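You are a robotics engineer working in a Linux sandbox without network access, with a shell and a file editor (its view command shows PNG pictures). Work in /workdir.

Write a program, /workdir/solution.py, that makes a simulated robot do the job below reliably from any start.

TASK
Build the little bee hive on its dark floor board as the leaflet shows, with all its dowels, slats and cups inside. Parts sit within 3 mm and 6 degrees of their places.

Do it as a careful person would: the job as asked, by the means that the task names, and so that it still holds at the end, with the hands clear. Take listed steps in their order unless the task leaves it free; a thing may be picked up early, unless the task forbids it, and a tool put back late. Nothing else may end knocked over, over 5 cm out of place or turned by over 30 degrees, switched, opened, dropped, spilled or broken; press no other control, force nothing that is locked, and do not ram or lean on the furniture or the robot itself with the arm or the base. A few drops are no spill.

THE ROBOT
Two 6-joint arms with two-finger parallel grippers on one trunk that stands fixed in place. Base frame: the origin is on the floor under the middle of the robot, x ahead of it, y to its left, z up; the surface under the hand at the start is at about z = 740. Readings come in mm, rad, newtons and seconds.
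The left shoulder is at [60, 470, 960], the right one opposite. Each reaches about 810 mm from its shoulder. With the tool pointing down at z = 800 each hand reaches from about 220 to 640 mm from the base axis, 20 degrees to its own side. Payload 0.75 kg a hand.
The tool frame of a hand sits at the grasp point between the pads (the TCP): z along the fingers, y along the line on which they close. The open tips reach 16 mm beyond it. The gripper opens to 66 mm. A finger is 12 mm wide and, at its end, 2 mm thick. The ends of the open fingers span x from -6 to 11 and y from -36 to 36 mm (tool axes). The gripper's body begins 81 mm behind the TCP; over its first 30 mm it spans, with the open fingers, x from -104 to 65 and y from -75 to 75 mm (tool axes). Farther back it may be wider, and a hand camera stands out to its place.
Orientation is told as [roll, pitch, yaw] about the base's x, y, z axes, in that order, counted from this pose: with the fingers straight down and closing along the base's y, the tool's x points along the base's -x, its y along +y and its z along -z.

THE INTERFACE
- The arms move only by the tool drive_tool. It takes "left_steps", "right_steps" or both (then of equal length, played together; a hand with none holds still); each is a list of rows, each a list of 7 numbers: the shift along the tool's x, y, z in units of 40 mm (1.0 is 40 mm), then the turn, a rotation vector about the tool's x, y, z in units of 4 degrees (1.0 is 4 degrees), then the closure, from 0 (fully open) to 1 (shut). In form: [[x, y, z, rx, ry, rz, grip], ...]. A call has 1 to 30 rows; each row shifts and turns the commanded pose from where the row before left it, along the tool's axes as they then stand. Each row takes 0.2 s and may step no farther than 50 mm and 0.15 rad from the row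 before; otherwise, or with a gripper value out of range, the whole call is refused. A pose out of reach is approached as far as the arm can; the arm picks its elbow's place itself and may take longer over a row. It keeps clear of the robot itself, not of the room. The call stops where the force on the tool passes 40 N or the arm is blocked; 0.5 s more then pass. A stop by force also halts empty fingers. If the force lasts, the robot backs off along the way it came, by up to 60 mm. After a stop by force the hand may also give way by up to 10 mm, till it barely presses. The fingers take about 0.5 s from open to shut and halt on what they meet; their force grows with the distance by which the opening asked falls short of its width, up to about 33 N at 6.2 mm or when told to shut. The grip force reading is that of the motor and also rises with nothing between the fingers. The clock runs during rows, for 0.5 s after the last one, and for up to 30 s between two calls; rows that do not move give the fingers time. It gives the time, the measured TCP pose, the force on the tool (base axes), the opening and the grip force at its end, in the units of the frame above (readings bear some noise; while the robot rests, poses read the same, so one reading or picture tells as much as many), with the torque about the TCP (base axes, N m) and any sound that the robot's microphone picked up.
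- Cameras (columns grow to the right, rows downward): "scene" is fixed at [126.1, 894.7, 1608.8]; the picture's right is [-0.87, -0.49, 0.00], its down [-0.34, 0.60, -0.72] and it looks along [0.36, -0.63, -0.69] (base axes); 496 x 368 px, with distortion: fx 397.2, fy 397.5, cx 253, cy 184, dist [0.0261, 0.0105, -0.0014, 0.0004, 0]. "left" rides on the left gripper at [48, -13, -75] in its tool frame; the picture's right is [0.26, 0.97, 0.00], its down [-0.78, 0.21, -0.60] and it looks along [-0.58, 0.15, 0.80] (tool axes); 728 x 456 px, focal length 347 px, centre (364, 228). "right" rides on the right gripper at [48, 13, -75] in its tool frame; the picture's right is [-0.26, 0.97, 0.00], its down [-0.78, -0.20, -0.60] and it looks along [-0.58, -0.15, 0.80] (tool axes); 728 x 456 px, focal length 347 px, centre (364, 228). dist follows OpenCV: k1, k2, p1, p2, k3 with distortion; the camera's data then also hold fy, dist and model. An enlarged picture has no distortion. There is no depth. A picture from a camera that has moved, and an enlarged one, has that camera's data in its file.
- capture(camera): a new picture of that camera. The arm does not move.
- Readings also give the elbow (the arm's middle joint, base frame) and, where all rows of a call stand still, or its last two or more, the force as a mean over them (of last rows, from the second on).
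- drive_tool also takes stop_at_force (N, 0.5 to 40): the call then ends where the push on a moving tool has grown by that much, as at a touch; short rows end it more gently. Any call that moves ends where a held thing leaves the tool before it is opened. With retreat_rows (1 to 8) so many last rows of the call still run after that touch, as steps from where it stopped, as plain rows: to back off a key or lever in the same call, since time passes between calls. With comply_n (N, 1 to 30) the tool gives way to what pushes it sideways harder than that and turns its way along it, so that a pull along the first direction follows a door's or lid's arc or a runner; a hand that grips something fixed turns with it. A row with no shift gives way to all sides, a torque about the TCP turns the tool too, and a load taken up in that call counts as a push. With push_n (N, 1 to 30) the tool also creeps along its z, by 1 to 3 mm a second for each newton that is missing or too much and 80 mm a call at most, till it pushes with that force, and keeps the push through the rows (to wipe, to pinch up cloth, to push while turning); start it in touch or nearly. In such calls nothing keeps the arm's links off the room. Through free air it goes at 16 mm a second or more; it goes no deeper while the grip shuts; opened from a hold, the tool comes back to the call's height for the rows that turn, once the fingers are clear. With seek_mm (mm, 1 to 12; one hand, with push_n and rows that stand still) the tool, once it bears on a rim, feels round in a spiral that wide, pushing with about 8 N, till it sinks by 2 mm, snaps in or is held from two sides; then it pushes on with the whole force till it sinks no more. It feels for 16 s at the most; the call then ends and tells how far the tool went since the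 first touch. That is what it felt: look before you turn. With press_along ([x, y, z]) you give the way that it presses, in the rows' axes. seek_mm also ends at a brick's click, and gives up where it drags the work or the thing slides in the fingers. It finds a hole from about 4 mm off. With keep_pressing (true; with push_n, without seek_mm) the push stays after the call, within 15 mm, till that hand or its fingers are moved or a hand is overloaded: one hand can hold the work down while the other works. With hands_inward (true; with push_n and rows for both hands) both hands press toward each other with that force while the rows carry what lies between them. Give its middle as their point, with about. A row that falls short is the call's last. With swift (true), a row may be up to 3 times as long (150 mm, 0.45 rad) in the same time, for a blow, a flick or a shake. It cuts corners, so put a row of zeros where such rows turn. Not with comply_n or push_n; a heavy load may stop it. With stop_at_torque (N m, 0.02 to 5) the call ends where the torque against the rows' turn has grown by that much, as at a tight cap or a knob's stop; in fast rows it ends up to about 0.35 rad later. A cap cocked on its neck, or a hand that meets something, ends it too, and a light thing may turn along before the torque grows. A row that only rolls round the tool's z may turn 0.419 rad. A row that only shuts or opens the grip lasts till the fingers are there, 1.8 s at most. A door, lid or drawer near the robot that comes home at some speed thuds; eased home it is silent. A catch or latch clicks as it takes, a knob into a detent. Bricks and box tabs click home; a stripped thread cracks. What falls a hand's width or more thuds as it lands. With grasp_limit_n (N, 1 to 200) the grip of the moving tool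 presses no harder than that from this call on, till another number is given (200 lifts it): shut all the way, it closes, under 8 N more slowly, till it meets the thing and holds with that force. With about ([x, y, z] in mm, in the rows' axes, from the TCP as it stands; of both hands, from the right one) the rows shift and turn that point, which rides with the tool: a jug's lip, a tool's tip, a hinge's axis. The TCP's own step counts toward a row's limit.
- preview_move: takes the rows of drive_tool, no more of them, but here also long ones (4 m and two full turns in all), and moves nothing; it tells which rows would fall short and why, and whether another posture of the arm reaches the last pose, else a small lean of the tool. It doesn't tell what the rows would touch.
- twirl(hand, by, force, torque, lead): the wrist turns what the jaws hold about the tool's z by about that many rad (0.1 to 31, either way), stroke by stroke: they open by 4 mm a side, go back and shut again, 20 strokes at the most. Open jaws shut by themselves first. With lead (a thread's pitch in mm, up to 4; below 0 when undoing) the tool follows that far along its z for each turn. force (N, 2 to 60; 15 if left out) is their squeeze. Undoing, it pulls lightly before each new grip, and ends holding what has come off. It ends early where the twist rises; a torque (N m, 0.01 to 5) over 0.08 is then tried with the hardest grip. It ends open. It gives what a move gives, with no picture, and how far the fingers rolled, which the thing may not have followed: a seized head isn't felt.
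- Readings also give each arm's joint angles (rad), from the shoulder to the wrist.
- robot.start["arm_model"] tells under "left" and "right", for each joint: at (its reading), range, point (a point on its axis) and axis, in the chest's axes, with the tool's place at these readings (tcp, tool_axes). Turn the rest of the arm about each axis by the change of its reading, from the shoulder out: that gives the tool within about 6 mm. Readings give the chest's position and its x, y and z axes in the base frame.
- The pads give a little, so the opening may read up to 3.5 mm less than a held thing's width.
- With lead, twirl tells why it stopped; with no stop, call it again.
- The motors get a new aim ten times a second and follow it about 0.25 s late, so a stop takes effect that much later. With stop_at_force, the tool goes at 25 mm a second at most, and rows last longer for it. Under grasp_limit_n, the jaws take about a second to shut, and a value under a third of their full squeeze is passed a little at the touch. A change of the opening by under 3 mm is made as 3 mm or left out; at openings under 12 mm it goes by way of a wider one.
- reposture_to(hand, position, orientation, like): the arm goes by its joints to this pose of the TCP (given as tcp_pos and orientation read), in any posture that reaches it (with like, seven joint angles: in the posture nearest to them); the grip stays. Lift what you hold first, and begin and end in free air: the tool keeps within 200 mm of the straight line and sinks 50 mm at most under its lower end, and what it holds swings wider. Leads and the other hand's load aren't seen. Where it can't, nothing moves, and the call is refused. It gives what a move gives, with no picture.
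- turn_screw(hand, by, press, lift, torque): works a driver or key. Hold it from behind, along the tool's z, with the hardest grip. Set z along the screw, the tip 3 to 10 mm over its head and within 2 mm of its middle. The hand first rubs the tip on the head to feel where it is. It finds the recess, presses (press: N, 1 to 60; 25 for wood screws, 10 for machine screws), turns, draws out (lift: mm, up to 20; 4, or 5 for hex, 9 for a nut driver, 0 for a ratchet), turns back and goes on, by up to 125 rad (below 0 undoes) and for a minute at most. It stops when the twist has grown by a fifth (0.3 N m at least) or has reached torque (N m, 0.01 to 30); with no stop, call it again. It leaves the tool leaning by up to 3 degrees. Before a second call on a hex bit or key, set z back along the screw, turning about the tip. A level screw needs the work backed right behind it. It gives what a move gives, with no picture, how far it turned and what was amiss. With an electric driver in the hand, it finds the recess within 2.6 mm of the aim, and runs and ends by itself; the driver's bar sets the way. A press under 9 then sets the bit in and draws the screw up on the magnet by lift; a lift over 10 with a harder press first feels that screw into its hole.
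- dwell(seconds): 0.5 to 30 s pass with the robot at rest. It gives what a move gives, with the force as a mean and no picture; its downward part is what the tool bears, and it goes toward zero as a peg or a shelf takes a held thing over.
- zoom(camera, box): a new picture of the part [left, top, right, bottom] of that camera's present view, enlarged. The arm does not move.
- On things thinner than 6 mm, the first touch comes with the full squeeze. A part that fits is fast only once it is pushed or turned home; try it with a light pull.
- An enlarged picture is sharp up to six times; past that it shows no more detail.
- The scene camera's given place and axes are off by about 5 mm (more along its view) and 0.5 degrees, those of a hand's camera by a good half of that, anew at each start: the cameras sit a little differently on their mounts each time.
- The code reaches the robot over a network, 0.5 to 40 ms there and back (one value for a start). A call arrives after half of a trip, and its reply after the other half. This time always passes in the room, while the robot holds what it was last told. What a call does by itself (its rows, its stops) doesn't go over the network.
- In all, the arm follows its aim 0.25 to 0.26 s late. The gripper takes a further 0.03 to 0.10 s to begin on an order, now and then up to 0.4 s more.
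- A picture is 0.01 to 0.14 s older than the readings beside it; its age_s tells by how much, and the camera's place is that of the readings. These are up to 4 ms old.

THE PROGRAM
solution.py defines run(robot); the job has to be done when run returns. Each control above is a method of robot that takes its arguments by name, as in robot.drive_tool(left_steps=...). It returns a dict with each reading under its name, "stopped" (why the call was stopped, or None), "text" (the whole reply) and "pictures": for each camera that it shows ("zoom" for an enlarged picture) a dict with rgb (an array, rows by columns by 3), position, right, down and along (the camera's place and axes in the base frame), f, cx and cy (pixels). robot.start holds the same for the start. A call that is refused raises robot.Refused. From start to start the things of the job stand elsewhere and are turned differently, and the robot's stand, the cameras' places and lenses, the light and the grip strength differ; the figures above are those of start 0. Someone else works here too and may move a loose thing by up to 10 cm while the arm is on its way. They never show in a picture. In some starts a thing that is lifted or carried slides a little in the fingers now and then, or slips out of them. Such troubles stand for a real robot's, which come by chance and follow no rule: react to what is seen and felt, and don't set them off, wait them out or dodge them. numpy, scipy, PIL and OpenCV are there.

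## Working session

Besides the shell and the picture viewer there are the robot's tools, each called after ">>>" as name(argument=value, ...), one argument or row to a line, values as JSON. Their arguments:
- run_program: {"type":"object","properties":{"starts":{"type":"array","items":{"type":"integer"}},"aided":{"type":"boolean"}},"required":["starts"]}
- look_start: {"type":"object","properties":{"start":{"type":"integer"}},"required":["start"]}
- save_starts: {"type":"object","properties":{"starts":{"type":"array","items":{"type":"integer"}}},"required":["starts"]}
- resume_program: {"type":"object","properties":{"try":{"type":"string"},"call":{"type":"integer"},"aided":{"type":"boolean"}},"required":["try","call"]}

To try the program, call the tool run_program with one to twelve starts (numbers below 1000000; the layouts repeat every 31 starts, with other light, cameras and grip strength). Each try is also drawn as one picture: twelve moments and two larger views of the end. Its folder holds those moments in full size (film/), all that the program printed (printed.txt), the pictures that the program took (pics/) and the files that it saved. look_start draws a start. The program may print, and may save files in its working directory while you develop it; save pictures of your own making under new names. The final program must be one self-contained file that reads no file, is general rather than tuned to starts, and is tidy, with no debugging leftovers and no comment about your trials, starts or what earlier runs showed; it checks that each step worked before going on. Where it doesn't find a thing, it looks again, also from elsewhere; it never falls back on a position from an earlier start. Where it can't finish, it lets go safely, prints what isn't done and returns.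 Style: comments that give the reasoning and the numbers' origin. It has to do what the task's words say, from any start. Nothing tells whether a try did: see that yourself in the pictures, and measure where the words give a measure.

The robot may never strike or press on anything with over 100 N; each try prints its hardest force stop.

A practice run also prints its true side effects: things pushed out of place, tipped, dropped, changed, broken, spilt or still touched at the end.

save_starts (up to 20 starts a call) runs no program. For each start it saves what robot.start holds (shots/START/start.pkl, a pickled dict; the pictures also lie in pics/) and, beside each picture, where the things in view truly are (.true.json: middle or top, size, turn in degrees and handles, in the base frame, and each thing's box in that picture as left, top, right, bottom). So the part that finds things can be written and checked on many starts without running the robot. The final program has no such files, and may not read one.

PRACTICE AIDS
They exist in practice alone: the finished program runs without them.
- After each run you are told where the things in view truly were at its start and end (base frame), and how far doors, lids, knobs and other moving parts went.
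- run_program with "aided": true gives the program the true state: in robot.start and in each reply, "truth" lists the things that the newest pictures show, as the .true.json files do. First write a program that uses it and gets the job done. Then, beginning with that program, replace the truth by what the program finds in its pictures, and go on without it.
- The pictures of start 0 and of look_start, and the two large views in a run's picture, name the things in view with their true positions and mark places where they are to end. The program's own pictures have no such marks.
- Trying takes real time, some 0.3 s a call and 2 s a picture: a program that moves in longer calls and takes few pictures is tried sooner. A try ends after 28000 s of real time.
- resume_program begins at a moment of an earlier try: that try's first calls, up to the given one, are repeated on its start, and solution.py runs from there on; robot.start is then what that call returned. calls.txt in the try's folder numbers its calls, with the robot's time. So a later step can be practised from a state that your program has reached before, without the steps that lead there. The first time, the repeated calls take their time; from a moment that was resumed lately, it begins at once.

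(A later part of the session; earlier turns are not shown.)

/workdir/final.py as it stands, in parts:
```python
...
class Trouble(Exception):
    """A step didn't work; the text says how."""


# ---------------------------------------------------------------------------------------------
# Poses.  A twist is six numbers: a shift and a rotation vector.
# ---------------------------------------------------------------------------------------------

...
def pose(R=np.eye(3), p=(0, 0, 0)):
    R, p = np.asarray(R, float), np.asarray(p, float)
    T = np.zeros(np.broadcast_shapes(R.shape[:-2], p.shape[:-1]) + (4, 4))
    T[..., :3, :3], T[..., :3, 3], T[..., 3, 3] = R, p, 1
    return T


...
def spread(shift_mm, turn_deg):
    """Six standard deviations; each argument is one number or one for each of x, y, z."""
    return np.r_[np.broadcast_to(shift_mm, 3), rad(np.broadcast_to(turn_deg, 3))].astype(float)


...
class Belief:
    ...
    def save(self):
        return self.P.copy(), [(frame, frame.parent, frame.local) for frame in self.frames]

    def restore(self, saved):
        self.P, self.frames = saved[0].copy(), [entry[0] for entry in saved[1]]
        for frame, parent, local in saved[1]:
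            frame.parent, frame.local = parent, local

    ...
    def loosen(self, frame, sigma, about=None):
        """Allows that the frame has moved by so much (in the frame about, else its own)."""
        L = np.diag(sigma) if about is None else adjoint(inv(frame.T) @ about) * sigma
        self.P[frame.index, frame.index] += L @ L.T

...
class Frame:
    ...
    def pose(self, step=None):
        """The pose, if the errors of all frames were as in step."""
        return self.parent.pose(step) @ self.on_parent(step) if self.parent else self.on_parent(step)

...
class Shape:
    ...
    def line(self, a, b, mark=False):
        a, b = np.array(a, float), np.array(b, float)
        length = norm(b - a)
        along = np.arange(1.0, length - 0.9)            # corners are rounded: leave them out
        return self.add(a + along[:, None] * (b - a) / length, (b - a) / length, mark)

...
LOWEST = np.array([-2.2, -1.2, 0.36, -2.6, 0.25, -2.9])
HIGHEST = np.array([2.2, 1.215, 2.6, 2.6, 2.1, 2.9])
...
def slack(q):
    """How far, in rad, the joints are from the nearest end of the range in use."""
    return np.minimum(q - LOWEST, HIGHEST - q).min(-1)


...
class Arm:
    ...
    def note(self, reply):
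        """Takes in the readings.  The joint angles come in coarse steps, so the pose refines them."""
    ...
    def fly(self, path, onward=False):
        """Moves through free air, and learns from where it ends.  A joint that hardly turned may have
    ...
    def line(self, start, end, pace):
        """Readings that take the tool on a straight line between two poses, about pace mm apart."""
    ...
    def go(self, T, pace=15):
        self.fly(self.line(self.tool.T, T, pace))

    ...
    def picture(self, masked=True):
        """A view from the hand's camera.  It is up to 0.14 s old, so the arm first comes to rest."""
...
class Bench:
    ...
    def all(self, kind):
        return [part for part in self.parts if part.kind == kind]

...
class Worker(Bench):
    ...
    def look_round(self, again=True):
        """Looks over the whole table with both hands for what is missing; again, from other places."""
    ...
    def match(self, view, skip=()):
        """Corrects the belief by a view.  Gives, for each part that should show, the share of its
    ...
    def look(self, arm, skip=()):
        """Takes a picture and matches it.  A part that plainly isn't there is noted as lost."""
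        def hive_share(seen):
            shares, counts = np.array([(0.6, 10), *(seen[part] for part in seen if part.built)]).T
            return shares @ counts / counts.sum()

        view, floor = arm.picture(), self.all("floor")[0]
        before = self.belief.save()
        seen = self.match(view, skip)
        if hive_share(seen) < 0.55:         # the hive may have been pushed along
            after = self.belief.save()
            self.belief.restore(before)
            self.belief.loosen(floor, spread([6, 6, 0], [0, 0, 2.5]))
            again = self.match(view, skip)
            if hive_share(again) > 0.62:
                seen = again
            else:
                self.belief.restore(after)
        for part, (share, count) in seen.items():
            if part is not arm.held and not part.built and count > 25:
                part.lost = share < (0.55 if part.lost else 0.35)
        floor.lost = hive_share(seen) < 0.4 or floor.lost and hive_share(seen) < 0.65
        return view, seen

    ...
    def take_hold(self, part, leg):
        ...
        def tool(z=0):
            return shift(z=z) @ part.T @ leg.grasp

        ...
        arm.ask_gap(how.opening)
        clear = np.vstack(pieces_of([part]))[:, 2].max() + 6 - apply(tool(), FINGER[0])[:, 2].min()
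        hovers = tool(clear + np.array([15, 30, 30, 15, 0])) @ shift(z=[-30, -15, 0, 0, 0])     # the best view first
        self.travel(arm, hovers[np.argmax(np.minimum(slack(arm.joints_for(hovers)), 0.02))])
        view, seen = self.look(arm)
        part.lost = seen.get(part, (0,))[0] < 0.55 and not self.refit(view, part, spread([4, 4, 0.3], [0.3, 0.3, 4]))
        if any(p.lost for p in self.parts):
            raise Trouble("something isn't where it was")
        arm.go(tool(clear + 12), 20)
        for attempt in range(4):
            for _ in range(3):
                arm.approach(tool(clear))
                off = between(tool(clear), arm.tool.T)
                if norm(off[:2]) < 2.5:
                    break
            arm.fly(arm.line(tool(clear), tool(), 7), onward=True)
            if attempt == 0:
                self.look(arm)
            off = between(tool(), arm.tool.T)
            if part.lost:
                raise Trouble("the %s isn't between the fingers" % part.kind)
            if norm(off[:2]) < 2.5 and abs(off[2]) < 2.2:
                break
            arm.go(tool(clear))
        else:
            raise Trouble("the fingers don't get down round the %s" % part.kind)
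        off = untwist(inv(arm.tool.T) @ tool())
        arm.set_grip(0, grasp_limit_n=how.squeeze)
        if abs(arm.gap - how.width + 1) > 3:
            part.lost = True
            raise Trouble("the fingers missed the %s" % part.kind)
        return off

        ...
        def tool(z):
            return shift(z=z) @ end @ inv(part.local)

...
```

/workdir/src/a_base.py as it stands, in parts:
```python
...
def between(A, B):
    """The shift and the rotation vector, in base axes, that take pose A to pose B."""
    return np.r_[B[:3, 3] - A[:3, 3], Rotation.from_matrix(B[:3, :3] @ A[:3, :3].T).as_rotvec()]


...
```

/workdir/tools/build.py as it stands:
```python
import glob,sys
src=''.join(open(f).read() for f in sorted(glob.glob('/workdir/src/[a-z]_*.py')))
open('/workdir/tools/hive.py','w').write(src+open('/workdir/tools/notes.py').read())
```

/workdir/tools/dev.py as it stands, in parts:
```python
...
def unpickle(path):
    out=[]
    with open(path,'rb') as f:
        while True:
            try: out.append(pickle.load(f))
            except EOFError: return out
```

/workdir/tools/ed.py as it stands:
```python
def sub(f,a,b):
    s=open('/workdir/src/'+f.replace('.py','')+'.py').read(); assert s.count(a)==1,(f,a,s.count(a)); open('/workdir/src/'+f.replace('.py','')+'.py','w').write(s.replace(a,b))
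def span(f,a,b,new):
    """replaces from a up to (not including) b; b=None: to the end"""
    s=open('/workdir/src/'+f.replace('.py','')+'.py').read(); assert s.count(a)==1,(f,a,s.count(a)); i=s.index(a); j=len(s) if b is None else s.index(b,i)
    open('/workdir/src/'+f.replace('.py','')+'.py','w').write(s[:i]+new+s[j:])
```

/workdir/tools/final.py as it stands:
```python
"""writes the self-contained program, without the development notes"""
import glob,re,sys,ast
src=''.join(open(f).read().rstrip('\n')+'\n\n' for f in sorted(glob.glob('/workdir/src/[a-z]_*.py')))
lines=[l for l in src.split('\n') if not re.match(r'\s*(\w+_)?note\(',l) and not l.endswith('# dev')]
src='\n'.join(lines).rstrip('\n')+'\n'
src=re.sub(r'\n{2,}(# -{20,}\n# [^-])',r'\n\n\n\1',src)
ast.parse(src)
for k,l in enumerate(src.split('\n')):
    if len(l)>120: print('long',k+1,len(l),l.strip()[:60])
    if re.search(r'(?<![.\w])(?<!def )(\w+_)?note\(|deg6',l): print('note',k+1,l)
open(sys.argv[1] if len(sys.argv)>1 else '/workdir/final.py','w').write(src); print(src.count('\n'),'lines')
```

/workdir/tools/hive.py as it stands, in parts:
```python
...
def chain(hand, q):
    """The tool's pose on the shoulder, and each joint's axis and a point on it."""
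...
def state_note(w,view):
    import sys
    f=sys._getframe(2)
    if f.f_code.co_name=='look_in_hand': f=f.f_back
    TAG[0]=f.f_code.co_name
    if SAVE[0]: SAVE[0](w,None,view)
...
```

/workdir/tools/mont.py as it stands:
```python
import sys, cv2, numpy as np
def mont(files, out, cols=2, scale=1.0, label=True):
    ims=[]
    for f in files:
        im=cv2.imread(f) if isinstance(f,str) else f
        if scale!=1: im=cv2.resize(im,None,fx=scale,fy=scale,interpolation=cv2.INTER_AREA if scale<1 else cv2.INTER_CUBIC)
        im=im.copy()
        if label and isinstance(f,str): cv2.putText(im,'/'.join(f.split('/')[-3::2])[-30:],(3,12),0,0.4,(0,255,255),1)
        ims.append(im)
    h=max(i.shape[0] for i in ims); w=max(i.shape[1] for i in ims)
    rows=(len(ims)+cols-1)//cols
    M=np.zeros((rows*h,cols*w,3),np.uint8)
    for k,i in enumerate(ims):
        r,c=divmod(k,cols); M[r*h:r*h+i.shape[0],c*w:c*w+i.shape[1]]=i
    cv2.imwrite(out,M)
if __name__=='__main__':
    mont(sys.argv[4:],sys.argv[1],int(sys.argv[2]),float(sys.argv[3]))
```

```bash
cd /workdir && cat src/j_job.py
```

```text
# ---------------------------------------------------------------------------------------------
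# The job
# ---------------------------------------------------------------------------------------------

class Seat:
    """How a kind of part goes into its place, which is depth mm below the rim.

    The hand can't be aimed as finely as most parts fit.  So the part comes down off centre and
    leaning (degrees: its +x and its +y side are lower), with its low edge surely inside, and is
    swept across till that edge catches.  A move is x, y, the lowest corner's height over the rim
    and a turn in degrees; the first free ones are made without pressing, which in free air would
    pull the soft arm 2 to 3 mm aside.  Each way can be mirrored in x and y.  The part is looked at
    from over, starts within so many mm of its aim, and is let go let_go mm above its place.  With
    stir, one that still stands on the rim is led round in circles.
    """

    def __init__(self, depth, moves, lean=(0, 0), mirrors=((1, 1),), free=0, over=None, let_go=0, within=2.2,
                 stir=False):
        self.depth, self.free, self.let_go, self.within, self.stir = depth, free, let_go, within, stir
        self.over = over or (0, 0, depth + 20)
        self.ways = [(turn(1, rad(lean[0] * x)) @ turn(0, rad(-lean[1] * y)), np.multiply(moves, (x, y, 1, rad(x * y))))
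                     for x, y in mirrors]


CORNERS = list(itertools.product((1, -1), repeat=2))
DOWEL_DEPTH = 13.3
PUSH, FRICTION = 3.5, 0.7       # how hard a part is pressed down, and what it then takes to drag it along
# The dowels' chamfers find their holes from 2 mm off, so dowels and boxes go straight down.
BOX, DOWEL = (Seat(depth, [(0, 0, -4, 0)], free=1, within=1.4, stir=True) for depth in (30 - DOWEL_DEPTH, DOWEL_DEPTH))
SEATS = dict(
    nest=BOX, brood=BOX, honey=BOX, dowel=DOWEL,
    # The plate is laid against the wall first.  It drops the last 17 mm: no finger fits behind it.
    plate=Seat(26, [(-4, -4, 3, 0), (3.5, -4, 3, 0), (3.5, -4, 0, 0), (3, 4, -1, 0), (2, 1, -2, 0)], (-3, 4),
               CORNERS[:2], free=2, over=(-12, 0, 46), let_go=17),
    # A slat's low end finds its notch, then the notch's end; then the high end is swung into its own.
    slat=Seat(9, [(-4.5, -4.5, 0, 0), (-4.5, 2, -2, 1.2), (3.5, 0, -4, 1.4), (2, 2.5, -5, -1.4), (1, 1, -5, -0.3)],
              (2, 10), CORNERS),
    cup=Seat(7, [(-2.2, -2.2, 0, 0), (2.5, 2.5, -1, 0), (1, 1, -2, 0)], (5, 5), CORNERS, over=(0, 0, 52), stir=True),
    lid=Seat(LID_PLUG, [(-4, -4, 0, 0), (3.5, -3, -2, 0), (2, 4, -3, 0), (1, 1, -3, 0)], (1.4, 1.4), CORNERS),
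    bung=Seat(14, [(-2, -2, 0, 0), (2.5, 2.5, -1, 0), (1, 1, -2, 0)], (5, 5), CORNERS, within=1.8, stir=True))


def dowels(box, height):
    return [("dowel", box, (x, y, height - DOWEL_DEPTH)) for x, y in HOLES[::-1]]


STACK = ("floor", "nest", "brood", "honey", "lid")
STEPS = [*dowels("floor", FLOOR_H), ("nest", "floor", (0, 0, FLOOR_H)), ("plate", "nest", (-83, 0, 4)),
         *[("slat", "nest", (0, y, NEST_H - 9)) for y in NOTCHES], *dowels("nest", NEST_H),
         ("brood", "nest", (0, 0, NEST_H)), *dowels("brood", BROOD_H), ("honey", "brood", (0, 0, BROOD_H)),
         *[("cup", "honey", (x, y, HONEY_FLOOR - 7)) for x, y in CUP_SEATS],
         ("lid", "honey", (0, 0, HONEY_H - LID_PLUG)), ("bung", "lid", (0, 0, LID_TOP - 14.5))]


class Fitting:
    """Puts the part that an arm holds into its place, which is local on the parent."""

    def __init__(self, worker, arm, parent, local):
        self.worker, self.arm, self.part, self.parent, self.local = worker, arm, arm.held, parent, local
        self.seat, self.floor, self.belief = SEATS[self.part.kind], worker.all("floor")[0], worker.belief
        cloud = self.part.shape.cloud
        self.foot = cloud[cloud[:, 2] < 4] * [1, 1, 0] @ local[:3, :3].T       # in the parent's axes
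        self.spin = pose(local[:3, :3])

    def place(self):
        return self.parent.T @ pose(p=self.local[:3, 3])

    def tool(self, x=0, y=0, z=0, yaw=0, lean=np.eye(4)):
        return self.place() @ upright(x, y, z, yaw) @ lean @ self.spin @ inv(self.part.local)

    def now(self):
        """The part's pose against its place."""
        return inv(self.place()) @ self.part.T @ inv(self.spin)

    def height(self):
        return apply(self.now(), self.foot)[:, 2].max()

    def press(self, poses, push=-PUSH * UP):
        self.arm.follow(np.vstack([self.arm.line(a, b, 2) for a, b in zip(poses, poses[1:])]), push, onward=True)

    def sweep(self, start, way):
        """Makes the moves of a way.  All but the last, which eases off, also pull against the friction."""
        poses, across = [start, *self.poses(way)], way[1][:, :2]
        steps = np.diff(across, axis=0, prepend=across[:1]) @ self.place()[:3, :2].T
        pulls = FRICTION * steps / np.maximum(norm(steps, axis=1, keepdims=True), 1)
        pulls[-1] = 0
        for k, pull in enumerate(pulls):
            self.press(poses[k:k + 2], PUSH * (pull - UP) * (k >= self.seat.free))
            fitting_note(self, "  move")
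        return poses[-1]

    def poses(self, way, above=0):
        lean, moves = way
        rim = self.seat.depth - apply(lean, self.foot)[:, 2].min()
        return [self.tool(x, y, rim + z + above, yaw, lean) for x, y, z, yaw in moves]

    def ways(self):
        """The ways that the arm can take, those with the most room first.  Sweeping toward the robot is
        liked better: the pressing arm gives that way, and a box dragged there can be pushed back."""
        arm, relief, rated = self.arm, self.worker.relief([self.part]), []
        for way in self.seat.ways:
            T = np.array(self.poses(way) + self.poses(way, 15)[:1])
            room = min(relief.headroom(T, finger_cloud(arm.gap), 2).min(), relief.headroom(T, BODY_CLOUD, 6).min())
            rating = min(slack(arm.joints_for(T)).min(), 0.2) + min(room, 5) / 50
            if room > -4:
                rated.append((rating + 0.06 * (way[1][0, 0] > 0), way))
        rated.sort(key=lambda entry: -entry[0])
        note(" ways", np.array([r for r, _ in rated]) * 100)
        if not rated:
            raise Trouble("the %s has turned in the fingers, and the hand has no room" % self.part.kind)
        return [way for rating, way in rated if rating > min(0.1, rated[0][0] - 0.05)]

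    def attempt(self, way):
        arm, seat = self.arm, self.seat
        arm.go(self.poses(way, 15)[0])
        for k in range(5):
            arm.approach(self.poses(way, 3)[0])
            if k == 0:
                self.worker.look_in_hand(arm, 0.2)
            start, corners = self.poses(way, 3)[0], self.foot @ self.spin[:3, :3]
            fitting_note(self, "rim", start)
            miss = apply(self.part.T, corners) - apply(start @ self.part.local, corners)
            if norm(miss[:, :2], axis=1).max() < seat.within:
                break
        swept, inside = self.sweep(start, way), self.tool(z=max(seat.depth - 3, seat.let_go))
        fitting_note(self, "swept")
        self.press([swept, inside])
        fitting_note(self, "in")
        for r in (2.5, 4, 5.5) if seat.stir else ():
            if self.now()[2, 3] > seat.depth - 2.5:
                self.press([inside, *(self.tool(*p) for p in ring(r, seat.depth - 1, 8)[[*range(8), 0]]), inside])
                fitting_note(self, "stirred")
        if self.now()[2, 3] < seat.depth - 1.5:
            self.press([inside, self.tool(z=seat.let_go)])
        self.worker.shake()
        self.worker.look_in_hand(arm, 1.0)
        fitting_note(self, "home")
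        return self.height() < seat.let_go + min((seat.depth - seat.let_go) / 2, 5) and norm(self.now()[:2, 3]) < 3.5

    def centre(self):
        """A box has some play on its dowels, which mustn't add up from level to level: it is nudged
        till it stands square over the floor board."""
        aim, last = np.zeros(3), self.tool()
        for _ in range(8):
            T = inv(self.floor.T) @ self.part.T @ inv(self.spin)
            off = np.r_[T[:2, 3], yaw_of(T)]
            note(" centre", off * [1, 1, 57.3], "aim", aim * [1, 1, 57.3])
            if norm(off * [1, 1, 70]) < 1:
                break
            aim = np.clip(aim - 0.7 * off, [-3, -3, -0.03], [3, 3, 0.03])
            self.press([last, last := self.tool(*aim[:2], 0, aim[2])], 0)

    def check(self):
        """Looks at the part after letting go, in doubt from a second side too; tells whether it sits.
        A picture tells little along its rays, so it is the height that counts: the rim guides the rest."""
        part, worker, views = self.part, self.worker, []
        size = np.ptp(part.shape.points, axis=0)
        play = spread([0.8, 0.8, 0.3], [0.15, 0.15, 0.5] if size.max() > 100 else 1.5)
        self.local, self.spin = self.local @ inv(self.spin), np.eye(4)      # it looks the same without that turn
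        for _ in range(2):
            self.belief.put(part, self.parent, self.local, spread(0, 0))
            arm = worker.go_to_see([part], apply(part.T, (0, 0, size[2] / 2)), max(150, 1.5 * size.max()), views)
            views.append(worker.look(arm, [part])[0])
            before = self.belief.save()
            free = worker.refit(views[-1], part, spread([1.5, 1.5, 3 + self.seat.let_go / 2], 3))
            fitting_note(self, "as left %.2f" % free)
            astray, left = self.height() > 2.5 or norm(self.now()[:2, 3]) > 4.5, self.belief.save()
            self.belief.restore(before)
            seated = worker.refit(views[-1], part, play)
            fitting_note(self, "as seated %.2f" % seated)
            if seated and (not astray or seated > free - 0.03):
                return True
            self.belief.restore(left)
            if free and not astray:
                return True
        part.lost = not free
        return False

    def run(self):
        arm, seat = self.arm, self.seat
        self.worker.travel(arm, self.tool(*seat.over))
        self.worker.look_in_hand(arm, 0.4)
        if self.floor.lost:
            raise Trouble("the hive isn't where it was")
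        for k in range(5):
            ways = self.ways()
            if self.attempt(ways[k % len(ways)]):
                if seat is BOX:
                    self.centre()
                self.worker.let_go(arm, self.parent)
                return self.check()
            arm.go(shift(z=seat.depth + 12 - self.now()[2, 3]) @ arm.tool.T, 8)
        raise Trouble("the %s doesn't go in" % self.part.kind)


class Builder(Worker):
    def choose(self, kind, goal, lift):
        """Of like parts, the one that is easy to take now and would be hard to get at later."""
        loose = [part for part in self.all(kind) if not part.built]
        if not loose:
            self.look_round()
            raise Trouble("no %s was in sight" % kind)
        hive = apply(self.all("floor")[0].T, grid(-80, 80, -80, 80, 0, 140, 1000))

        def cost(part):
            try:
                now = plan_leg(self, part, goal, lift, 1).cost
            except Trouble:
                now = 100
            later = Relief([hive, *pieces_of(other for other in self.parts if other is not part)])
            later = Stances(list(self.arms.values()), HANDLING[kind], part.T[None], later).cost.min()
            return now - min(later, 25) * (kind == "dowel")

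        return min(loose, key=cost) if len(loose) > 1 else loose[0]

    def put_aside(self, arm):
        """Stands the held part on the nearest free spot that suits the grasp as it now is.  If it has
        turned too far in the fingers for that, it is let down leaning, and drops the last bit."""
        part, how, relief = arm.held, HANDLING[arm.held.kind], self.relief([arm.held])
        spots, tight = (x[:100000 // len(how.turns)] for x in free_spots(self, part, relief))
        spots, tight = (spots[:, None] @ how.turns).reshape(-1, 4, 4), np.repeat(tight, len(how.turns))
        tight = tight + norm(spots[:, :3, 3] - part.T[:3, 3], axis=1) / 200
        for stance in (np.eye(4), pose(rot(2, -yaw_of(part.T)) @ part.T[:3, :3])):
            tips = apply(stance @ inv(part.local), how.fingers) - 1.5 * UP
            low = np.vstack([tips, apply(stance, part.shape.cloud)])[:, 2].min()
            ends = spots @ shift(z=-low) @ stance
            cost = awkwardness(arm, how.fingers, ends @ inv(part.local), relief, 30) + tight
            if np.isfinite(cost).any():
                self.set_down(arm, ends[np.argmin(cost)])
                return
        raise Trouble("there is no room to set the %s down" % part.kind)

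    def recover(self):
        """After trouble: gets the hand empty and clear, and makes sure how the part then stands."""
        arm = self.working
        if arm.held and arm.gap < HANDLING[arm.held.kind].width - 4:        # it has slipped out
            self.belief.put(arm.held, None, self.relief([arm.held]).settle(arm.held.T, arm.held.shape), spread(0, 0))
            arm.held.lost, arm.held = True, None
        if not arm.held and arm.grip == 1:
            self.release(arm, arm.gap + 14)
        self.rise(arm)
        if part := arm.held:
            self.put_aside(arm)
            self.search(part, anew=True)

    def persist(self, work, tries):
        """Does a piece of work till it says that it is done; it is told how often it has gone wrong."""
        setbacks, trouble = 0, None
        for _ in range(tries):
            try:
                if trouble:
                    self.recover()
                    trouble = None
                for lost in [part for part in self.parts if part.lost]:
                    self.search(lost)
                if work(setbacks):
                    return
            except Trouble as error:
                note("TROUBLE", error)
                setbacks, trouble = setbacks + 1, error
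        raise trouble or Trouble("it didn't come right in %d tries" % tries)

    def put_in(self, kind, base, at):
        parent, seat, part = self.all(base)[0], SEATS[kind], None

        def move(setbacks):
            nonlocal part
            goal, lift = parent.T @ shift(*at) @ shift(z=seat.let_go), seat.over[2] - seat.let_go
            if part not in self.parts:
                part = self.choose(kind, goal, lift)
            leg = plan_leg(self, part, goal, lift, chance=setbacks)
            note("LEG", kind, leg.arm.hand, leg.final, "tilt %.0f" % np.degrees(np.arcsin(-leg.grasp[2, 0])), part.T[:3, 3], leg.end[:3, 3])
            local = shift(z=-seat.let_go) @ inv(parent.T) @ leg.end
            self.pick(part, leg)
            save_note(self, "picked", (part, leg, parent, local))
            if leg.final:
                part.built = Fitting(self, leg.arm, parent, local).run()
            else:
                self.set_down(leg.arm, leg.end)
            return part.built

        self.persist(move, 14)

    def nudge(self, boxes, floor, arm, touch, way):
        """Pushes the first box along.  The hand is aimed at where the box should be, and presses a little
        harder each time, since the arm is softer than the box's friction.  It stops 1.4 mm early: the
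        fingertips stand out 0.9 mm more than their corners tell, and the joints break free in jerks."""
        def tool(ahead):
            return pose(p=ahead * along) @ boxes[0].T @ touch

        along = boxes[0].T[:3, :2] @ way[:2]
        self.take_turn(arm)
        arm.ask_gap(0)
        self.travel(arm, tool(-30))
        self.look(arm)
        arm.go(tool(-12))
        self.look(arm)
        if floor.lost:
            raise Trouble("the hive isn't where it was")
        lack = max(lacking(boxes, floor, way), 0)
        note(" start", *misfits(boxes, floor), "lack %.1f" % lack)
        arm.follow(arm.line(arm.tool.T, tool(0), 3))
        for force in np.arange(1.5, 18, 0.4):       # the whole stack slides at about 14 N
            arm.follow(arm.joints_for(tool(lack)[None]), force * along, onward=True)
            note("  push %.1f" % force, deg6(between(tool(0), arm.tool.T)), "F", arm.force)
            if between(tool(lack), arm.tool.T)[:3] @ along > -1.4:
                break
        x, y, spin = lack * way
        boxes[0].local = boxes[0].local @ upright(x, y, 0, spin / LEVER)
        self.belief.loosen(boxes[0], spread([0.7, 0.7, 0], [0, 0, 0.5]))
        arm.go(tool(-30), 10)

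    def inspect(self, floor, boxes):
        """Looks at the stack twice with each hand: what one side's pictures get amiss, the other's undo."""
        self.shake()
        for hand in (self.working, self.other(self.working)):
            self.working, views = hand, []
            for _ in range(2):
                arm = self.go_to_see([floor, *boxes[:3]], (floor.T + boxes[-1].T)[:3, 3] / 2, 330, views)
                views.append(self.look(arm)[0])
        note("MISFIT", *misfits(boxes, floor))
        if floor.lost:
            raise Trouble("the hive isn't where it was")

    def square_up(self):
        """Each box has about 2 mm of play on its dowels, and fitting the later parts pushes it about.
        So the lowest box that is off is nudged back, till all stand square over the floor board:
        within half the 3 mm allowed, since what lies in a box has a play of its own."""
        floor, *boxes = [part for kind in STACK for part in self.all(kind) if part.built]
        rounds = itertools.count()

        def improve(_):
            self.inspect(floor, boxes)
            for k, misfit in enumerate(misfits(boxes, floor)):
                if norm(misfit) > 1.5 and (plan := plan_nudge(self, boxes[k:], floor)) and next(rounds) < 7:
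                    self.nudge(boxes[k:], floor, *plan)
                    return False
            return True

        self.persist(improve, 12)
        return {box.kind: norm(misfit[:2]) for box, misfit in zip(boxes, misfits(boxes, floor))}

    def finish(self):
        """Leaves both hands empty and clear of the work."""
        def withdraw(_):
            self.recover()
            for arm in (self.working, self.other(self.working)):
                self.park(arm)
            return True

        for part in self.parts:
            part.lost = False
        self.persist(withdraw, 3)


def run(robot):
    builder, steps = Builder(robot), list(STEPS)
    try:
        builder.survey()
        checkpoint_note(builder, steps)
        while steps:
            if steps[0][0] in ("brood", "lid"):     # the small parts have just pushed their box about
                builder.square_up()
            builder.put_in(*steps[0])
            del steps[0]
            checkpoint_note(builder, steps)
        astray = [kind for kind, off in builder.square_up().items() if off > 3]
        print("Not done: bringing the %s within 3 mm." % " and ".join(astray) if astray else "The hive is built.")
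    except Trouble as trouble:
        note("FAILED", trouble)
        left = ["%s on the %s" % step[:2] for step in steps] + ["squaring up the stack"]
        print("Stopped, as %s.  Not done: %s." % (trouble, ", ".join(left)))
    try:
        builder.finish()
    except Trouble as trouble:
        print("Not done: clearing the hands away, as %s." % trouble)
```

```bash
cd /workdir && cat tools/dev.py tools/job_dev.py tools/notes.py tools/ed.py | head -260; cat tools/plan_test.py | head -70
```

```text
import sys,os,time,json,pickle
os.environ.setdefault('OMP_NUM_THREADS','1'); sys.path.insert(0,'/workdir/tools')
import numpy as np, cv2
from hive import *
import hive as hv
from mont import mont
np.set_printoptions(precision=2,suppress=True,linewidth=190)
KIND={'nest box':'nest','brood box':'brood','honey box':'honey','hive lid':'lid','hive dowel':'dowel','entrance plate':'plate','bamboo slat':'slat','feeder cup':'cup','vent bung':'bung','hive floor':'floor','slat rest':'rest','dowel block':'tray'}
def tpose(t):
    k=KIND.get(t['name']); c=t['centre']
    P=upright(c[0],c[1],t['foot_top_z'][0],rad(t['yaw']+90))
    return k,P@shift({'nest':5,'plate':7.5,'floor':7.5}.get(k,0))
def truth(s):
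    T={}
    for c in ['scene','left','right']:
        for t in json.load(open(f'/workdir/shots/{s%31}/pics/000_{c}.true.json'))['things']: T[(t['name'],tuple(t['centre']))]=t
    return [x for x in map(tpose,T.values()) if x[0]]
def deg6(x): return np.r_[x[:3],np.degrees(x[3:])]
def draw(fit,scale=1,im=None):
    view=fit.view
    if im is None:
        im=view.rgb[:,:,::-1].copy(); im[view.robot>0]=im[view.robot>0]*.7+np.array([50,0,0])
        if scale!=1: im=cv2.resize(im,None,fx=scale,fy=scale,interpolation=cv2.INTER_CUBIC)
    for e in fit.edges:
        for (u,v),h in zip(e.uv,e.hits()):
            cv2.circle(im,(int(((u+.5)*scale-.5)*16),int(((v+.5)*scale-.5)*16)),14,(0,255,0) if h>.4 else (255,0,255),-1,cv2.LINE_AA,4)
    return im
class Rec:
    """records all replies"""
    def __init__(s,robot): s.r=robot; s.start=robot.start; s.Refused=robot.Refused; s.log=[]
    def __getattr__(s,n):
        def f(**k):
            r=getattr(s.r,n)(**k); s.log.append((n,k,r)); return r
        return f
class Play:
    def __init__(s,start,log): s.start=start; s.log=list(log); s.Refused=RuntimeError
    def __getattr__(s,n):
        def f(**k):
            m,_,r=s.log.pop(0); assert m==n,(m,n); return r
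        return f
def startno(): return int(os.getcwd().split('start')[-1].split('_')[0])
np.set_printoptions(precision=1,suppress=True,linewidth=190,floatmode='fixed')
class Count:
    """counts calls; logs stops, sounds and the truth"""
    def __init__(s,robot): s.r=robot; s.start=robot.start; s.Refused=robot.Refused; s.known={}; s.limit=1e9
    def __getattr__(s,n):
        if n.startswith('__'): raise AttributeError(n)
        def f(**k):
            if hv.CALLS[0]>s.limit: raise RuntimeError('too many calls')
            r=getattr(s.r,n)(**k); hv.CALLS[0]+=1; hv.CALLS[1]=r.get('clock',hv.CALLS[1])
            extra=[l for l in r['text'].split('\n') if l.strip() and l.split(':')[0] not in s.start and not l.startswith(('left_','right_','chest','clock'))]
            if n not in('capture','zoom') and (r['stopped'] or 'out of reach' in r['text'] or any('sound' in l or 'hear' in l or 'thud' in l or 'click' in l for l in extra) or n!='drive_tool' or 'push_n' in k): note('   REPLY',r['stopped'],' | '.join(extra)[:400])
            pickle.dump((hv.CALLS[0],n,k,{a:({c:{x:y for x,y in p.items() if x!='rgb'} for c,p in b.items()} if a=='pictures' else b) for a,b in r.items() if a not in('text','truth')}),open('replies.pkl','ab'))
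            if n=='capture' and r.get('truth'): pickle.dump((hv.CALLS[0],r['truth']),open('truth.pkl','ab'))
            return r
        return f
def setup(robot):
    hv.LOG=open('log.txt','w'); os.makedirs('see',exist_ok=True); os.makedirs('ck',exist_ok=True); hv.PICS='see'; hv.SAVE[0]=checkpoint; return Count(robot)
def bind(w,R):
    w.robot=R
    for a in w.arms.values(): a.robot=R
class Slim(pickle.Pickler):
    def persistent_id(s,o):
        if isinstance(o,Shape):
            for k,v in SHAPES.items():
                if v is o: return k
class Fat(pickle.Unpickler):
    def persistent_load(s,k): return SHAPES[k]
def checkpoint(w,tag='',extra=None):
    R=w.robot; bind(w,None)
    if tag is None: smooth=extra.smooth; extra.smooth=None
    with open('ck/%s%04d.pkl'%('v' if tag is None else '',hv.CALLS[0]),'wb') as f: Slim(f).dump((w,hv.CALLS,extra))
    bind(w,R)
    if tag is None: extra.smooth=smooth
    else: note('CHECKPOINT',tag,'t=%.0f cpu=%.0f'%(hv.CALLS[1],time.process_time()))
def resume(R,path):
    w,c,extra=Fat(open(path,'rb')).load(); hv.CALLS[:]=c; bind(w,R)
    if isinstance(extra,View): extra.smooth=cv2.GaussianBlur(extra.rgb.astype(np.float32),(0,0),0.8)
    return w,extra
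def unpickle(path):
    out=[]
    with open(path,'rb') as f:
        while True:
            try: out.append(pickle.load(f))
            except EOFError: return out
import sys; sys.path.insert(0,'/workdir/tools')
from dev import *
import traceback
def run(robot):
    try:
        hv.run(setup(robot))
    except Exception:
        note(traceback.format_exc())

import pickle
LOG=None; PICS=None; CALLS=[0,0.]; TAG=['']; MOVES=[]; SAVE=[None]
np.set_printoptions(precision=1,suppress=True,linewidth=190,floatmode='fixed')
def deg6(x): return np.r_[x[:3],np.degrees(x[3:])]
def note(*a):
    if LOG: print('%d'%CALLS[0],*a,file=LOG,flush=True)
def move_note(arm,path,aims,pushes,onward):
    if LOG: pickle.dump(dict(call=CALLS[0],hand=arm.hand,path=np.array(path),aims=np.array(aims),push=pushes,onward=onward,q=arm.q,way=arm.way,learnt=arm.lag.x.copy(),load=arm.load if arm.held else 0,at=apply(arm.held.local,(0,0,20)) if arm.held else None,force=arm.force),open('moves.pkl','ab'))
def save_note(w,tag,extra=None):
    if SAVE[0]: SAVE[0](w,tag,extra)
def fitting_note(f,tag,T=None):
    off=untwist(f.now() if T is None else f.now()@inv(inv(f.place())@T@f.part.local@inv(f.spin)))
    note(' '+tag,deg6(off),'F',f.arm.force,'h %.1f'%f.height())
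def state_note(w,view):
    import sys
    f=sys._getframe(2)
    if f.f_code.co_name=='look_in_hand': f=f.f_back
    TAG[0]=f.f_code.co_name
    if SAVE[0]: SAVE[0](w,None,view)
def picture_note(view,fit,seen):
    note('  see',TAG[0],' '.join('%s%.0f/%d'%(p.kind[:2],100*q,n) for p,(q,n) in seen.items() if n>5))
    if PICS:
        im=view.rgb[:,:,::-1].copy()
        for e in fit.edges if fit else ():
            for (u,v),h in zip(e.uv,e.hits()): cv2.circle(im,(int(u*16),int(v*16)),14,(0,255,0) if h>.4 else (255,0,255),-1,cv2.LINE_AA,4)
        cv2.putText(im,'%d %s'%(CALLS[0],TAG[0]),(4,450),0,.6,(0,255,255),2); cv2.imwrite('%s/%04d.jpg'%(PICS,CALLS[0]),im,[cv2.IMWRITE_JPEG_QUALITY,88])
def checkpoint_note(w,tasks):
    k=len(STEPS)-1-len(tasks)
    if k<0: note('PARTS',' '.join(p.kind for p in w.parts))
    save_note(w,'survey' if k<0 else 'step %d'%k)
    if hasattr(w.robot,'limit'): w.robot.limit=CALLS[0]+500
def sub(f,a,b):
    s=open('/workdir/src/'+f.replace('.py','')+'.py').read(); assert s.count(a)==1,(f,a,s.count(a)); open('/workdir/src/'+f.replace('.py','')+'.py','w').write(s.replace(a,b))
def span(f,a,b,new):
    """replaces from a up to (not including) b; b=None: to the end"""
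    s=open('/workdir/src/'+f.replace('.py','')+'.py').read(); assert s.count(a)==1,(f,a,s.count(a)); i=s.index(a); j=len(s) if b is None else s.index(b,i)
    open('/workdir/src/'+f.replace('.py','')+'.py','w').write(s[:i]+new+s[j:])
import sys; sys.path.insert(0,'/workdir/tools')
from replay import *
st,log=pickle.load(open('/workdir/runs/013_start0/survey.pkl','rb'))
class R: start=st; Refused=RuntimeError
Z=[30,90,140,185]
STEPS=[('dowel',(*HOLES[1],15),35),('dowel',(*HOLES[0],15),35),('nest',(0,0,30),30),('plate',(-83,0,53),25)]+[('slat',(0,y,82),25) for y in NOTCHES]+[('dowel',(*h,75),35) for h in HOLES[::-1]]+[('brood',(0,0,90),30)]+[('dowel',(*h,125),35) for h in HOLES[::-1]]+[('honey',(0,0,140),30)]+[('cup',(*c,147),48) for c in CUP_SEATS]+[('lid',(0,0,179),20),('bung',(0,0,187),30)]
for s in map(int,sys.argv[1:]):
    b=Bench(R()); t=time.time()
    L,b.area=pickle.load(open(f'/workdir/shots/layout{s}.pkl','rb'))
    for k,T in L: b.parts.append(Part(b.belief,k,None,T,spread(1,1)))
    F=b.all('floor')[0].T; o=[]
    for kind,at,lift in STEPS:
        goal=F@shift(*at); loose=[p for p in b.all(kind) if not p.built]
        if not loose: o.append('none'); continue
        legs=[(plan_leg(b,p,goal,lift,0),p) for p in loose]; legs=[x for x in legs if x[0]]
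        p=min(legs,key=lambda x:x[0].cost)[1] if legs else loose[0]; txt=kind[:2]
        for n in range(4):
            leg=plan_leg(b,p,goal,lift)
            if not leg: txt+=' FAIL'; break
            txt+=('%.0f'%leg.cost if n==0 else '')+leg.arm.hand[0].upper()+'%.0f'%np.degrees(np.arcsin(-leg.grasp[2,0])); p.local=leg.end
            if leg.final: break
        p.local=goal; p.built=True; o.append(txt)
    print(s,'%.0fs'%(time.time()-t),' '.join(o),flush=True)
```

```bash
cd /workdir && cat > /tmp/e1.py <<'EOF'
import sys; sys.path.insert(0,'/workdir/tools')
from ed import *
sub('f_arm','''    """How far, in rad, the joints are from the nearest end of the range in use."""
    return np.minimum(q - LOWEST, HIGHEST - q).min(-1)
''','''    """How far, in rad, the joints are from the nearest end of the range in use.  That range leaves out
    the corner with the arm both nearly stretched and nearly level, where it falls short of its aims."""
    return np.minimum(np.minimum(q - LOWEST, HIGHEST - q).min(-1), 0.9 + 0.5 * q[..., 2] - q[..., 1])
''')
span('i_skills','''        def hive_share(seen):''','''        for part, (share, count) in seen.items():''','''        def share_of(parts, seen):
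            shares, counts = np.array([(0.6, 10), *(seen[part] for part in parts if part in seen)]).T
            return shares @ counts / counts.sum()

        view, floor = arm.picture(), self.all("floor")[0]
        hive, standing = [p for p in self.parts if p.built], [p for p in self.parts if p is not arm.held]
        state_note(self, view)
        before = self.belief.save()
        seen = self.match(view, skip)
        # Where little fits, the arm may be farther off than usual, or the hive have been pushed along.
        if doubted := next((parts for parts in (hive, standing) if share_of(parts, seen) < 0.55), None):
            after = self.belief.save()
            self.belief.restore(before)
            self.belief.loosen(arm.tool, spread(2.5, 0.8))
            self.belief.loosen(floor, spread([6, 6, 0], [0, 0, 2.5]) * (doubted is hive))
            again = self.match(view, skip)
            note("  RETRY", doubted is hive, "%.2f %.2f" % (share_of(doubted, seen), share_of(doubted, again)))
            if share_of(doubted, again) > 0.62:
                seen = again
            else:
                self.belief.restore(after)
''')
sub('i_skills','''        floor.lost = hive_share(seen) < 0.4 or floor.lost and hive_share(seen) < 0.65
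''','''        floor.lost = share_of(hive, seen) < (0.65 if floor.lost else 0.4)
''')
sub('i_skills','''        arm.go(tool(clear + 12), 20)
        for attempt in range(4):
''','''        arm.go(tool(clear + 12), 20)
        amiss = np.zeros(3)         # a miss tends to repeat, so a new try is aimed off against it
        for attempt in range(4):
''')
sub('i_skills','''            arm.fly(arm.line(tool(clear), tool(), 7), onward=True)
''','''            arm.fly(arm.line(tool(clear), pose(p=-amiss) @ tool(), 7), onward=True)
''')
sub('i_skills','''                break
            arm.go(tool(clear))
''','''                break
            amiss = np.clip(amiss + 0.7 * np.clip(off[:3], -4, 4), -4, 4) * (off[2] < 6)    # not if it stood on something
            arm.go(tool(clear))
''')
sub('a_base','''    """A step didn't work; the text says how."""
''','''    """A step didn't work; the text says how."""


class Impasse(Trouble):
    """Trouble that another try won't mend."""
''')
sub('j_job','''        loose = [part for part in self.all(kind) if not part.built]
        if not loose:
            self.look_round()
            raise Trouble("no %s was in sight" % kind)
''','''        rounds = itertools.count()
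        while not (loose := [part for part in self.all(kind) if not part.built]):
            if next(rounds) == 3:
                raise Impasse("no %s can be found" % kind)
            self.look_round()
''')
sub('j_job','''            except Trouble as error:
                note("TROUBLE", error)
''','''            except Impasse:
                raise
            except Trouble as error:
                note("TROUBLE", error)
''')
EOF
python3 /tmp/e1.py && python3 tools/build.py && python3 tools/final.py; grep -h " down " runs/033_start*/log.txt | awk '{print}' | python3 -c "
import sys,re,numpy as np
v=[[float(x) for x in re.findall(r'-?\d+\.\d',l)[:3]] for l in sys.stdin]
v=np.array(v); bad=(np.hypot(v[:,0],v[:,1])>=2.5)|(abs(v[:,2])>=2.2); print(len(v),bad.sum()); print(v[bad])" | head -60; cat tools/dry.py | head -40
```

```text
long 1740 122 amiss = np.clip(amiss + 0.7 * np.clip(off[:3], -4, 4), -4, 4
2150 lines
"""dry run on a perfect robot without pictures"""
import sys,traceback; sys.path.insert(0,'/workdir/tools')
from dev import *
st,log=pickle.load(open('/workdir/runs/013_start0/survey.pkl','rb'))
class R: start=st; Refused=RuntimeError
def drive(self,aims,**k):
    self.q=self.wanted; self.suppose(self.q); hv.CALLS[0]+=1; hv.CALLS[1]+=len(aims)*.2+.5
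def set_grip(self,gap,**k): self.gap=gap or self.expect
Arm.drive=drive; Arm.set_grip=set_grip
class Dry(Builder):
    def look(self,arm,tag='',skip=()): hv.CALLS[0]+=1; return None,{p:(.9,99) for p in self.parts}
    def refit(self,*a): return .9
    def __init__(s,r): super().__init__(r); Arm.fly=lambda a,path,onward=False:a.follow(path)
    def recover(self): raise Exception('recover '+str(LAST[0]))
    def pick(self,part,leg):
        leg.arm.expect=HANDLING[part.kind].width-1; leg.arm.gap=HANDLING[part.kind].opening
        self.txt+=leg.arm.hand[0].upper()+'%.0f'%np.degrees(np.arcsin(-leg.grasp[2,0])); super().pick(part,leg)
LAST=[None]; n0=hv.note
def nt(*a):
    if a[0]=='TROUBLE': LAST[0]=str(a[1])+' '+' '.join(l.split(',')[1]+l.split(',')[2] for l in traceback.format_exc().split('\n') if 'File' in l)
    n0(*a)
hv.note=nt
if __name__=='__main__':
  for s in map(int,sys.argv[1:]):
    if len(sys.argv)==2: hv.LOG=open('/tmp/dry.txt','w'); hv.move_note=lambda *a:None
    b=Dry(R()); t=time.time(); hv.CALLS[:]=0,0; b.txt=''
    L,b.area=pickle.load(open(f'/workdir/shots/layout{s}.pkl','rb'))
    for k,T in L: b.parts.append(Part(b.belief,k,None,T,spread(1,1)))
    b.home=b.all("floor")[0].T[:3,3]
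    for a in b.arms.values():
        a.q=a.joints_for(a.polar(*PARKED)); a.suppose(a.q); a.open_view=v=View(st['pictures'][a.hand],a); b.working=a
        for piece in fingers(66): v.paint_robot(apply(inv(a.camera.local),piece),v.f/110)
    try:
        for step in STEPS: b.txt+=' '+step[0][:2]; b.put_in(*step)
    except Exception as e: b.txt+=' '+str(e)+('' if 'recover' in str(e) else traceback.format_exc())
    print(s,'%.0fs'%(time.time()-t),hv.CALLS[0],'%.0f'%hv.CALLS[1],b.txt,flush=True)Traceback (most recent call last):
  File "<string>", line 4, in <module>
    v=np.array(v); bad=(np.hypot(v[:,0],v[:,1])>=2.5)|(abs(v[:,2])>=2.2); print(len(v),bad.sum()); print(v[bad])
ValueError: setting an array element with a sequence. The requested array has an inhomogeneous shape after 1 dimensions. The detected shape was (291,) + inhomogeneous part.
```

```bash
cd /workdir && grep -hE "^[0-9]+  down " runs/033_start*/log.txt | python3 -c "
import sys,re,numpy as np
v=[[float(x) for x in re.findall(r'-?\d+\.\d',l)[:3]] for l in sys.stdin]
v=np.array(v); bad=(np.hypot(v[:,0],v[:,1])>=2.5)|(abs(v[:,2])>=2.2); print(len(v),bad.sum()); print(v[bad])" | head -60; ls shots/layout*.pkl | wc -l; (time python3 tools/dry.py 3 4 5 6 7 8) 2>&1 | cut -c1-250 | head -30
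```

```text
289 39
[[-1.2  3.3 -1.9]
 [-3.2 -0.4 -1.1]
 [ 0.3 -0.7 -3. ]
 [ 0.  -2.6 -3.1]
 [-1.5  3.  -0.9]
 [ 1.6  2.   1.1]
 [-2.3 -1.1 -1.5]
 [ 0.6 -1.9  3.6]
 [ 1.2  2.4  0.1]
 [-0.5  2.2 -2.4]
 [-2.2  0.6 -2.2]
 [ 2.3  0.4  3. ]
 [ 2.3  1.4  4.8]
 [ 1.7  0.7  3.9]
 [ 1.9  0.3  2.4]
 [-1.8 -1.5 -3. ]
 [ 0.9  2.8  0. ]
 [-0.7  3.  -2.4]
 [ 1.1 -2.3 -2.4]
 [-1.8  3.6 -1.5]
 [-2.1 -1.3 -2.5]
 [-1.4  2.3 -4.2]
 [-1.3  1.8 -2.7]
 [-0.7 -0.8 -2.2]
 [ 1.1  2.3 -1.1]
 [-0.5  1.7 -2.2]
 [-0.3 -0.8 -2.5]
 [-0.1 -0.8 -2.2]
 [ 2.4  0.7  1.7]
 [-2.8  0.2 -1.1]
 [-2.4  0.7 -2.2]
 [-4.1 -1.6 -6.4]
 [-2.3  1.8 -0.4]
 [-1.1 -1.2 -4.2]
 [-1.2  3.6 -4.5]
 [-0.8  3.4 -3.9]
 [-1.   3.  -2.5]
 [-2.3  2.9 -3.8]
 [-0.5  2.8 -3.6]]
15
3 25s 344 454  doR20 doL10 neL20 plL10 slR10L28 slR41 slR35 doL35 doL10 brL20 doL35 doL10 hoR35 cuR10L28 cu recover no hand can bring the cup to its place  line 2063 in persist  line 2080 in move  line 1412 in plan_leg
4 28s 444 580  doR10 doL20 neL35 plR-10 slR10L35 slR10R35 slR-20 doR20 doL20 brL10R20 doL46 doL20 hoR41R20 cuR35 cuR28 liR35 buL46
5 28s 446 586  doL20 doL10 neL10 plL10 slR10L10 slR10L20 slR46 doL20 doL10 brL10 doL20 doL10 hoR35 cuR10L10 cuR10L20 liR46 buL20
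6 15s 412 508  doL10 doL10 neL10 plL10 slL10 slL10 slL20 doL10 doL10 brL10 doL10 doL20 hoL28 cuL28 cuR10L20 liR20L35 buL10
7 26s 445 570  doL28 doL10 neL41 plL10 slL35 slR10L20 slR46 doL28 doL10 brL10 doL28 doL10 hoR10R50 cuR10L28 cuR10L28 liR54 buL28
8 19s 428 545  doL10 doL10 neL10 plL10 slL10 slL20 slL20 doL20 doL20 brL10 doL20 doL20 hoR41L35 cuL28 cuR10L10 liR20L35 buL10

real	2m21.600s
user	2m20.427s
sys	0m1.076s
```

```bash
cd /workdir && grep -E "LEG|TROUBLE" runs/033_start34/log.txt | head -40; python3 - <<'EOF'
import sys; sys.path.insert(0,'/workdir/tools')
from dev import *
import glob
np.set_printoptions(precision=2,suppress=True,linewidth=190,floatmode='fixed')
rows=[]
for d in sorted(glob.glob('runs/033_start*')):
    for m in unpickle(d+'/moves.pkl'):
        q=m['path'][-1]; c=0.9+0.5*q[2]-q[1]
        if c<0.08 and np.all(np.array(m['push'])==0):
            e=between(chain(m['hand'],q)[0],chain(m['hand'],m['q'])[0])
            rows.append((d[-2:],m['call'],m['hand'],q,c,e[:3],m['force'],m['load']))
for r in rows: print(*r[:4],'%.2f'%r[4],r[5].round(1),r[6].round(0),r[7])
EOF
```

```text
70 LEG dowel right True tilt 20 [309.6 -76.2 740.0] [502.9 -51.6 756.8]
97 LEG dowel left True tilt 10 [410.8  96.8 740.0] [502.8  88.2 756.7]
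125 LEG nest left True tilt 20 [609.8 234.5 739.9] [547.5  18.4 770.0]
154 LEG plate left True tilt 10 [408.2 359.7 740.0] [465.7  18.4 791.0]
182 LEG slat right False tilt 10 [ 406.2 -149.8  752.0] [343.5 -33.1 740.0]
202 LEG slat left True tilt 20 [343.6 -35.6 740.0] [549.3  55.4 821.2]
232 LEG slat right True tilt 46 [ 394.8 -191.0  752.0] [546.7  19.9 821.2]
261 LEG slat right True tilt 35 [ 384.2 -231.3  751.9] [546.1 -17.8 821.3]
289 LEG dowel left True tilt 35 [423.6 422.8 740.0] [500.0 -53.1 817.1]
320 LEG dowel left True tilt 10 [354.8 338.5 740.0] [502.9  88.0 816.9]
357 LEG brood left True tilt 20 [567.5 451.9 739.9] [546.5  17.9 830.2]
361 TROUBLE something isn't where it was
364 LEG brood left True tilt 20 [567.6 451.8 739.9] [546.5  17.9 830.2]
412 LEG dowel left True tilt 35 [325.2 341.2 740.0] [500.0 -50.3 866.9]
435 LEG dowel left True tilt 10 [334.4 260.5 739.9] [502.0  88.9 866.7]
460 LEG honey right True tilt 35 [ 580.5 -190.3  740.2] [546.1  18.5 880.3]
489 LEG cup right False tilt 10 [ 459.9 -418.9  740.0] [367.4  -9.3 740.0]
505 LEG cup left True tilt 28 [366.8 -10.3 740.0] [533.8  44.5 885.4]
535 LEG cup right False tilt 10 [ 462.7 -322.1  740.3] [343.5 -33.1 740.0]
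551 LEG cup left True tilt 28 [343.1 -34.1 740.0] [532.4  -8.8 885.7]
673 LEG lid right True tilt 41 [ 623.8 -423.4  739.6] [546.6  17.9 919.5]
700 LEG bung left True tilt 35 [346.2 435.4 740.1] [546.7  18.1 927.2]
33 386 left [ 0.06  1.12  0.56  0.63  1.93 -1.50] 0.06 [2.70 3.70 1.60] [-0.00 -1.00  2.00] 0
33 412 left [ 0.06  1.13  0.55  0.63  1.93 -1.50] 0.05 [-1.70  1.30 -0.70] [-10.00   0.00   1.00] 0
33 512 right [ 0.93  1.03  0.40  0.42  1.09 -0.73] 0.07 [-3.90 -2.80 -1.40] [-7.00 -9.00 -5.00] 0.3
34 284 right [ 0.88  1.11  0.58 -0.54  1.14  1.09] 0.08 [-0.30 -0.50  0.50] [-3.00 -5.00 -1.00] 0
34 286 right [ 0.88  1.10  0.53 -0.53  1.19  1.06] 0.06 [ 0.40 -0.20 -0.70] [-0.00 -1.00 -3.00] 0
34 360 left [-0.02  1.14  0.39 -0.16  1.88  2.73] -0.05 [-0.50  2.50  4.20] [-11.00  -0.00   1.00] 0
34 365 left [-0.03  1.08  0.50 -0.16  1.82  2.74] 0.07 [ 3.00 -0.30 15.70] [-1.00  1.00  0.00] 0
34 674 right [-0.19  1.14  0.57  0.59  1.84 -2.06] 0.05 [ 0.30 -0.90 -2.10] [ 3.00 -1.00 -0.00] 0
35 208 left [ 0.90  1.18  0.36 -0.53  1.27  0.99] -0.10 [ 0.50 -1.30  4.80] [-1.00  1.00  0.00] 0.0
36 292 left [ 0.81  1.09  0.45 -0.31  1.65  0.82] 0.04 [-0.20  0.80 -3.50] [-5.00  4.00  0.00] 0.0
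36 293 left [ 0.81  1.09  0.49 -0.31  1.61  0.83] 0.06 [ 1.70  0.40 -0.30] [-1.00  2.00  2.00] 0.0
38 138 left [ 0.93  1.12  0.61 -0.68  1.02  1.16] 0.08 [1.10 0.50 0.10] [-1.00  3.00 -1.00] 0.3
38 139 left [ 0.93  1.12  0.61 -0.68  1.02  1.15] 0.08 [ 0.30 -0.20 -2.00] [ 0.00 -1.00 -1.00] 0.3
38 140 left [ 0.93  1.13  0.61 -0.68  1.02  1.16] 0.08 [ 0.10 -0.00 -1.10] [ 1.00 -2.00 -2.00] 0.3
38 187 left [ 1.22  1.17  0.70 -0.66  1.11  1.45] 0.08 [ 0.90 -1.00  1.10] [-3.00  7.00  3.00] 0
41 389 left [ 0.77  1.11  0.49 -0.58  1.24  0.85] 0.03 [-0.10  0.20  0.20] [-6.00  6.00 -1.00] 0.0
41 390 left [ 0.77  1.12  0.52 -0.58  1.22  0.87] 0.04 [-1.10  1.00 -2.40] [ 2.00 -0.00  1.00] 0.0
43 182 left [ 1.15  1.15  0.63 -0.19  1.38  1.60] 0.07 [-0.80  3.00 -2.10] [-2.00  6.00  0.00] 0
43 184 left [ 1.15  1.13  0.62 -0.19  1.40  1.60] 0.08 [ 2.20 -0.70  5.70] [ 2.00 -3.00 -1.00] 0
43 185 left [ 1.15  1.13  0.62 -0.19  1.40  1.60] 0.08 [ 0.20  0.60 -0.40] [-1.00  2.00  2.00] 0
43 186 left [ 1.15  1.15  0.63 -0.19  1.38  1.60] 0.06 [-0.10  0.60  0.30] [ 1.00 -0.00  1.00] 0
65 360 left [-0.03  1.14  0.39 -0.16  1.88  2.74] -0.04 [ 3.50 -1.00 15.10] [-15.00  -0.00   3.00] 0
65 362 left [-0.03  1.18  0.38 -0.16  1.81  2.73] -0.09 [10.80  1.20 61.90] [-32.00  -1.00   7.00] 0
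65 363 left [-0.03  1.18  0.42 -0.16  1.78  2.74] -0.08 [ 5.40  0.40 25.40] [-12.00   0.00   4.00] 0
65 364 left [-0.03  1.18  0.42 -0.16  1.78  2.74] -0.08 [ 5.70  1.40 25.50] [-26.00  -2.00   8.00] 0
65 365 left [-0.03  1.18  0.42 -0.16  1.77  2.74] -0.08 [ 4.10  2.30 20.70] [-33.00  -2.00   8.00] 0
65 367 left [-0.04  1.15  0.46 -0.16  1.76  2.74] -0.01 [-2.60 -1.20 -2.60] [-22.00  -1.00   5.00] 0
65 654 right [-0.19  1.13  0.59  0.59  1.83 -2.07] 0.07 [ 1.90 -0.40  0.10] [-9.00  2.00  1.00] 0
78 296 right [ 1.01  1.11  0.53 -0.63  1.15  1.11] 0.05 [-1.70  2.30  0.20] [-5.00 -7.00  0.00] 0.0
78 309 right [ 1.00  1.13  0.57 -0.65  1.10  1.16] 0.05 [0.70 0.60 1.00] [-3.00 -6.00 -2.00] 0
78 311 right [ 1.01  1.12  0.54 -0.64  1.13  1.13] 0.05 [ 0.90  0.80 -0.30] [-0.00  1.00 -2.00] 0
```

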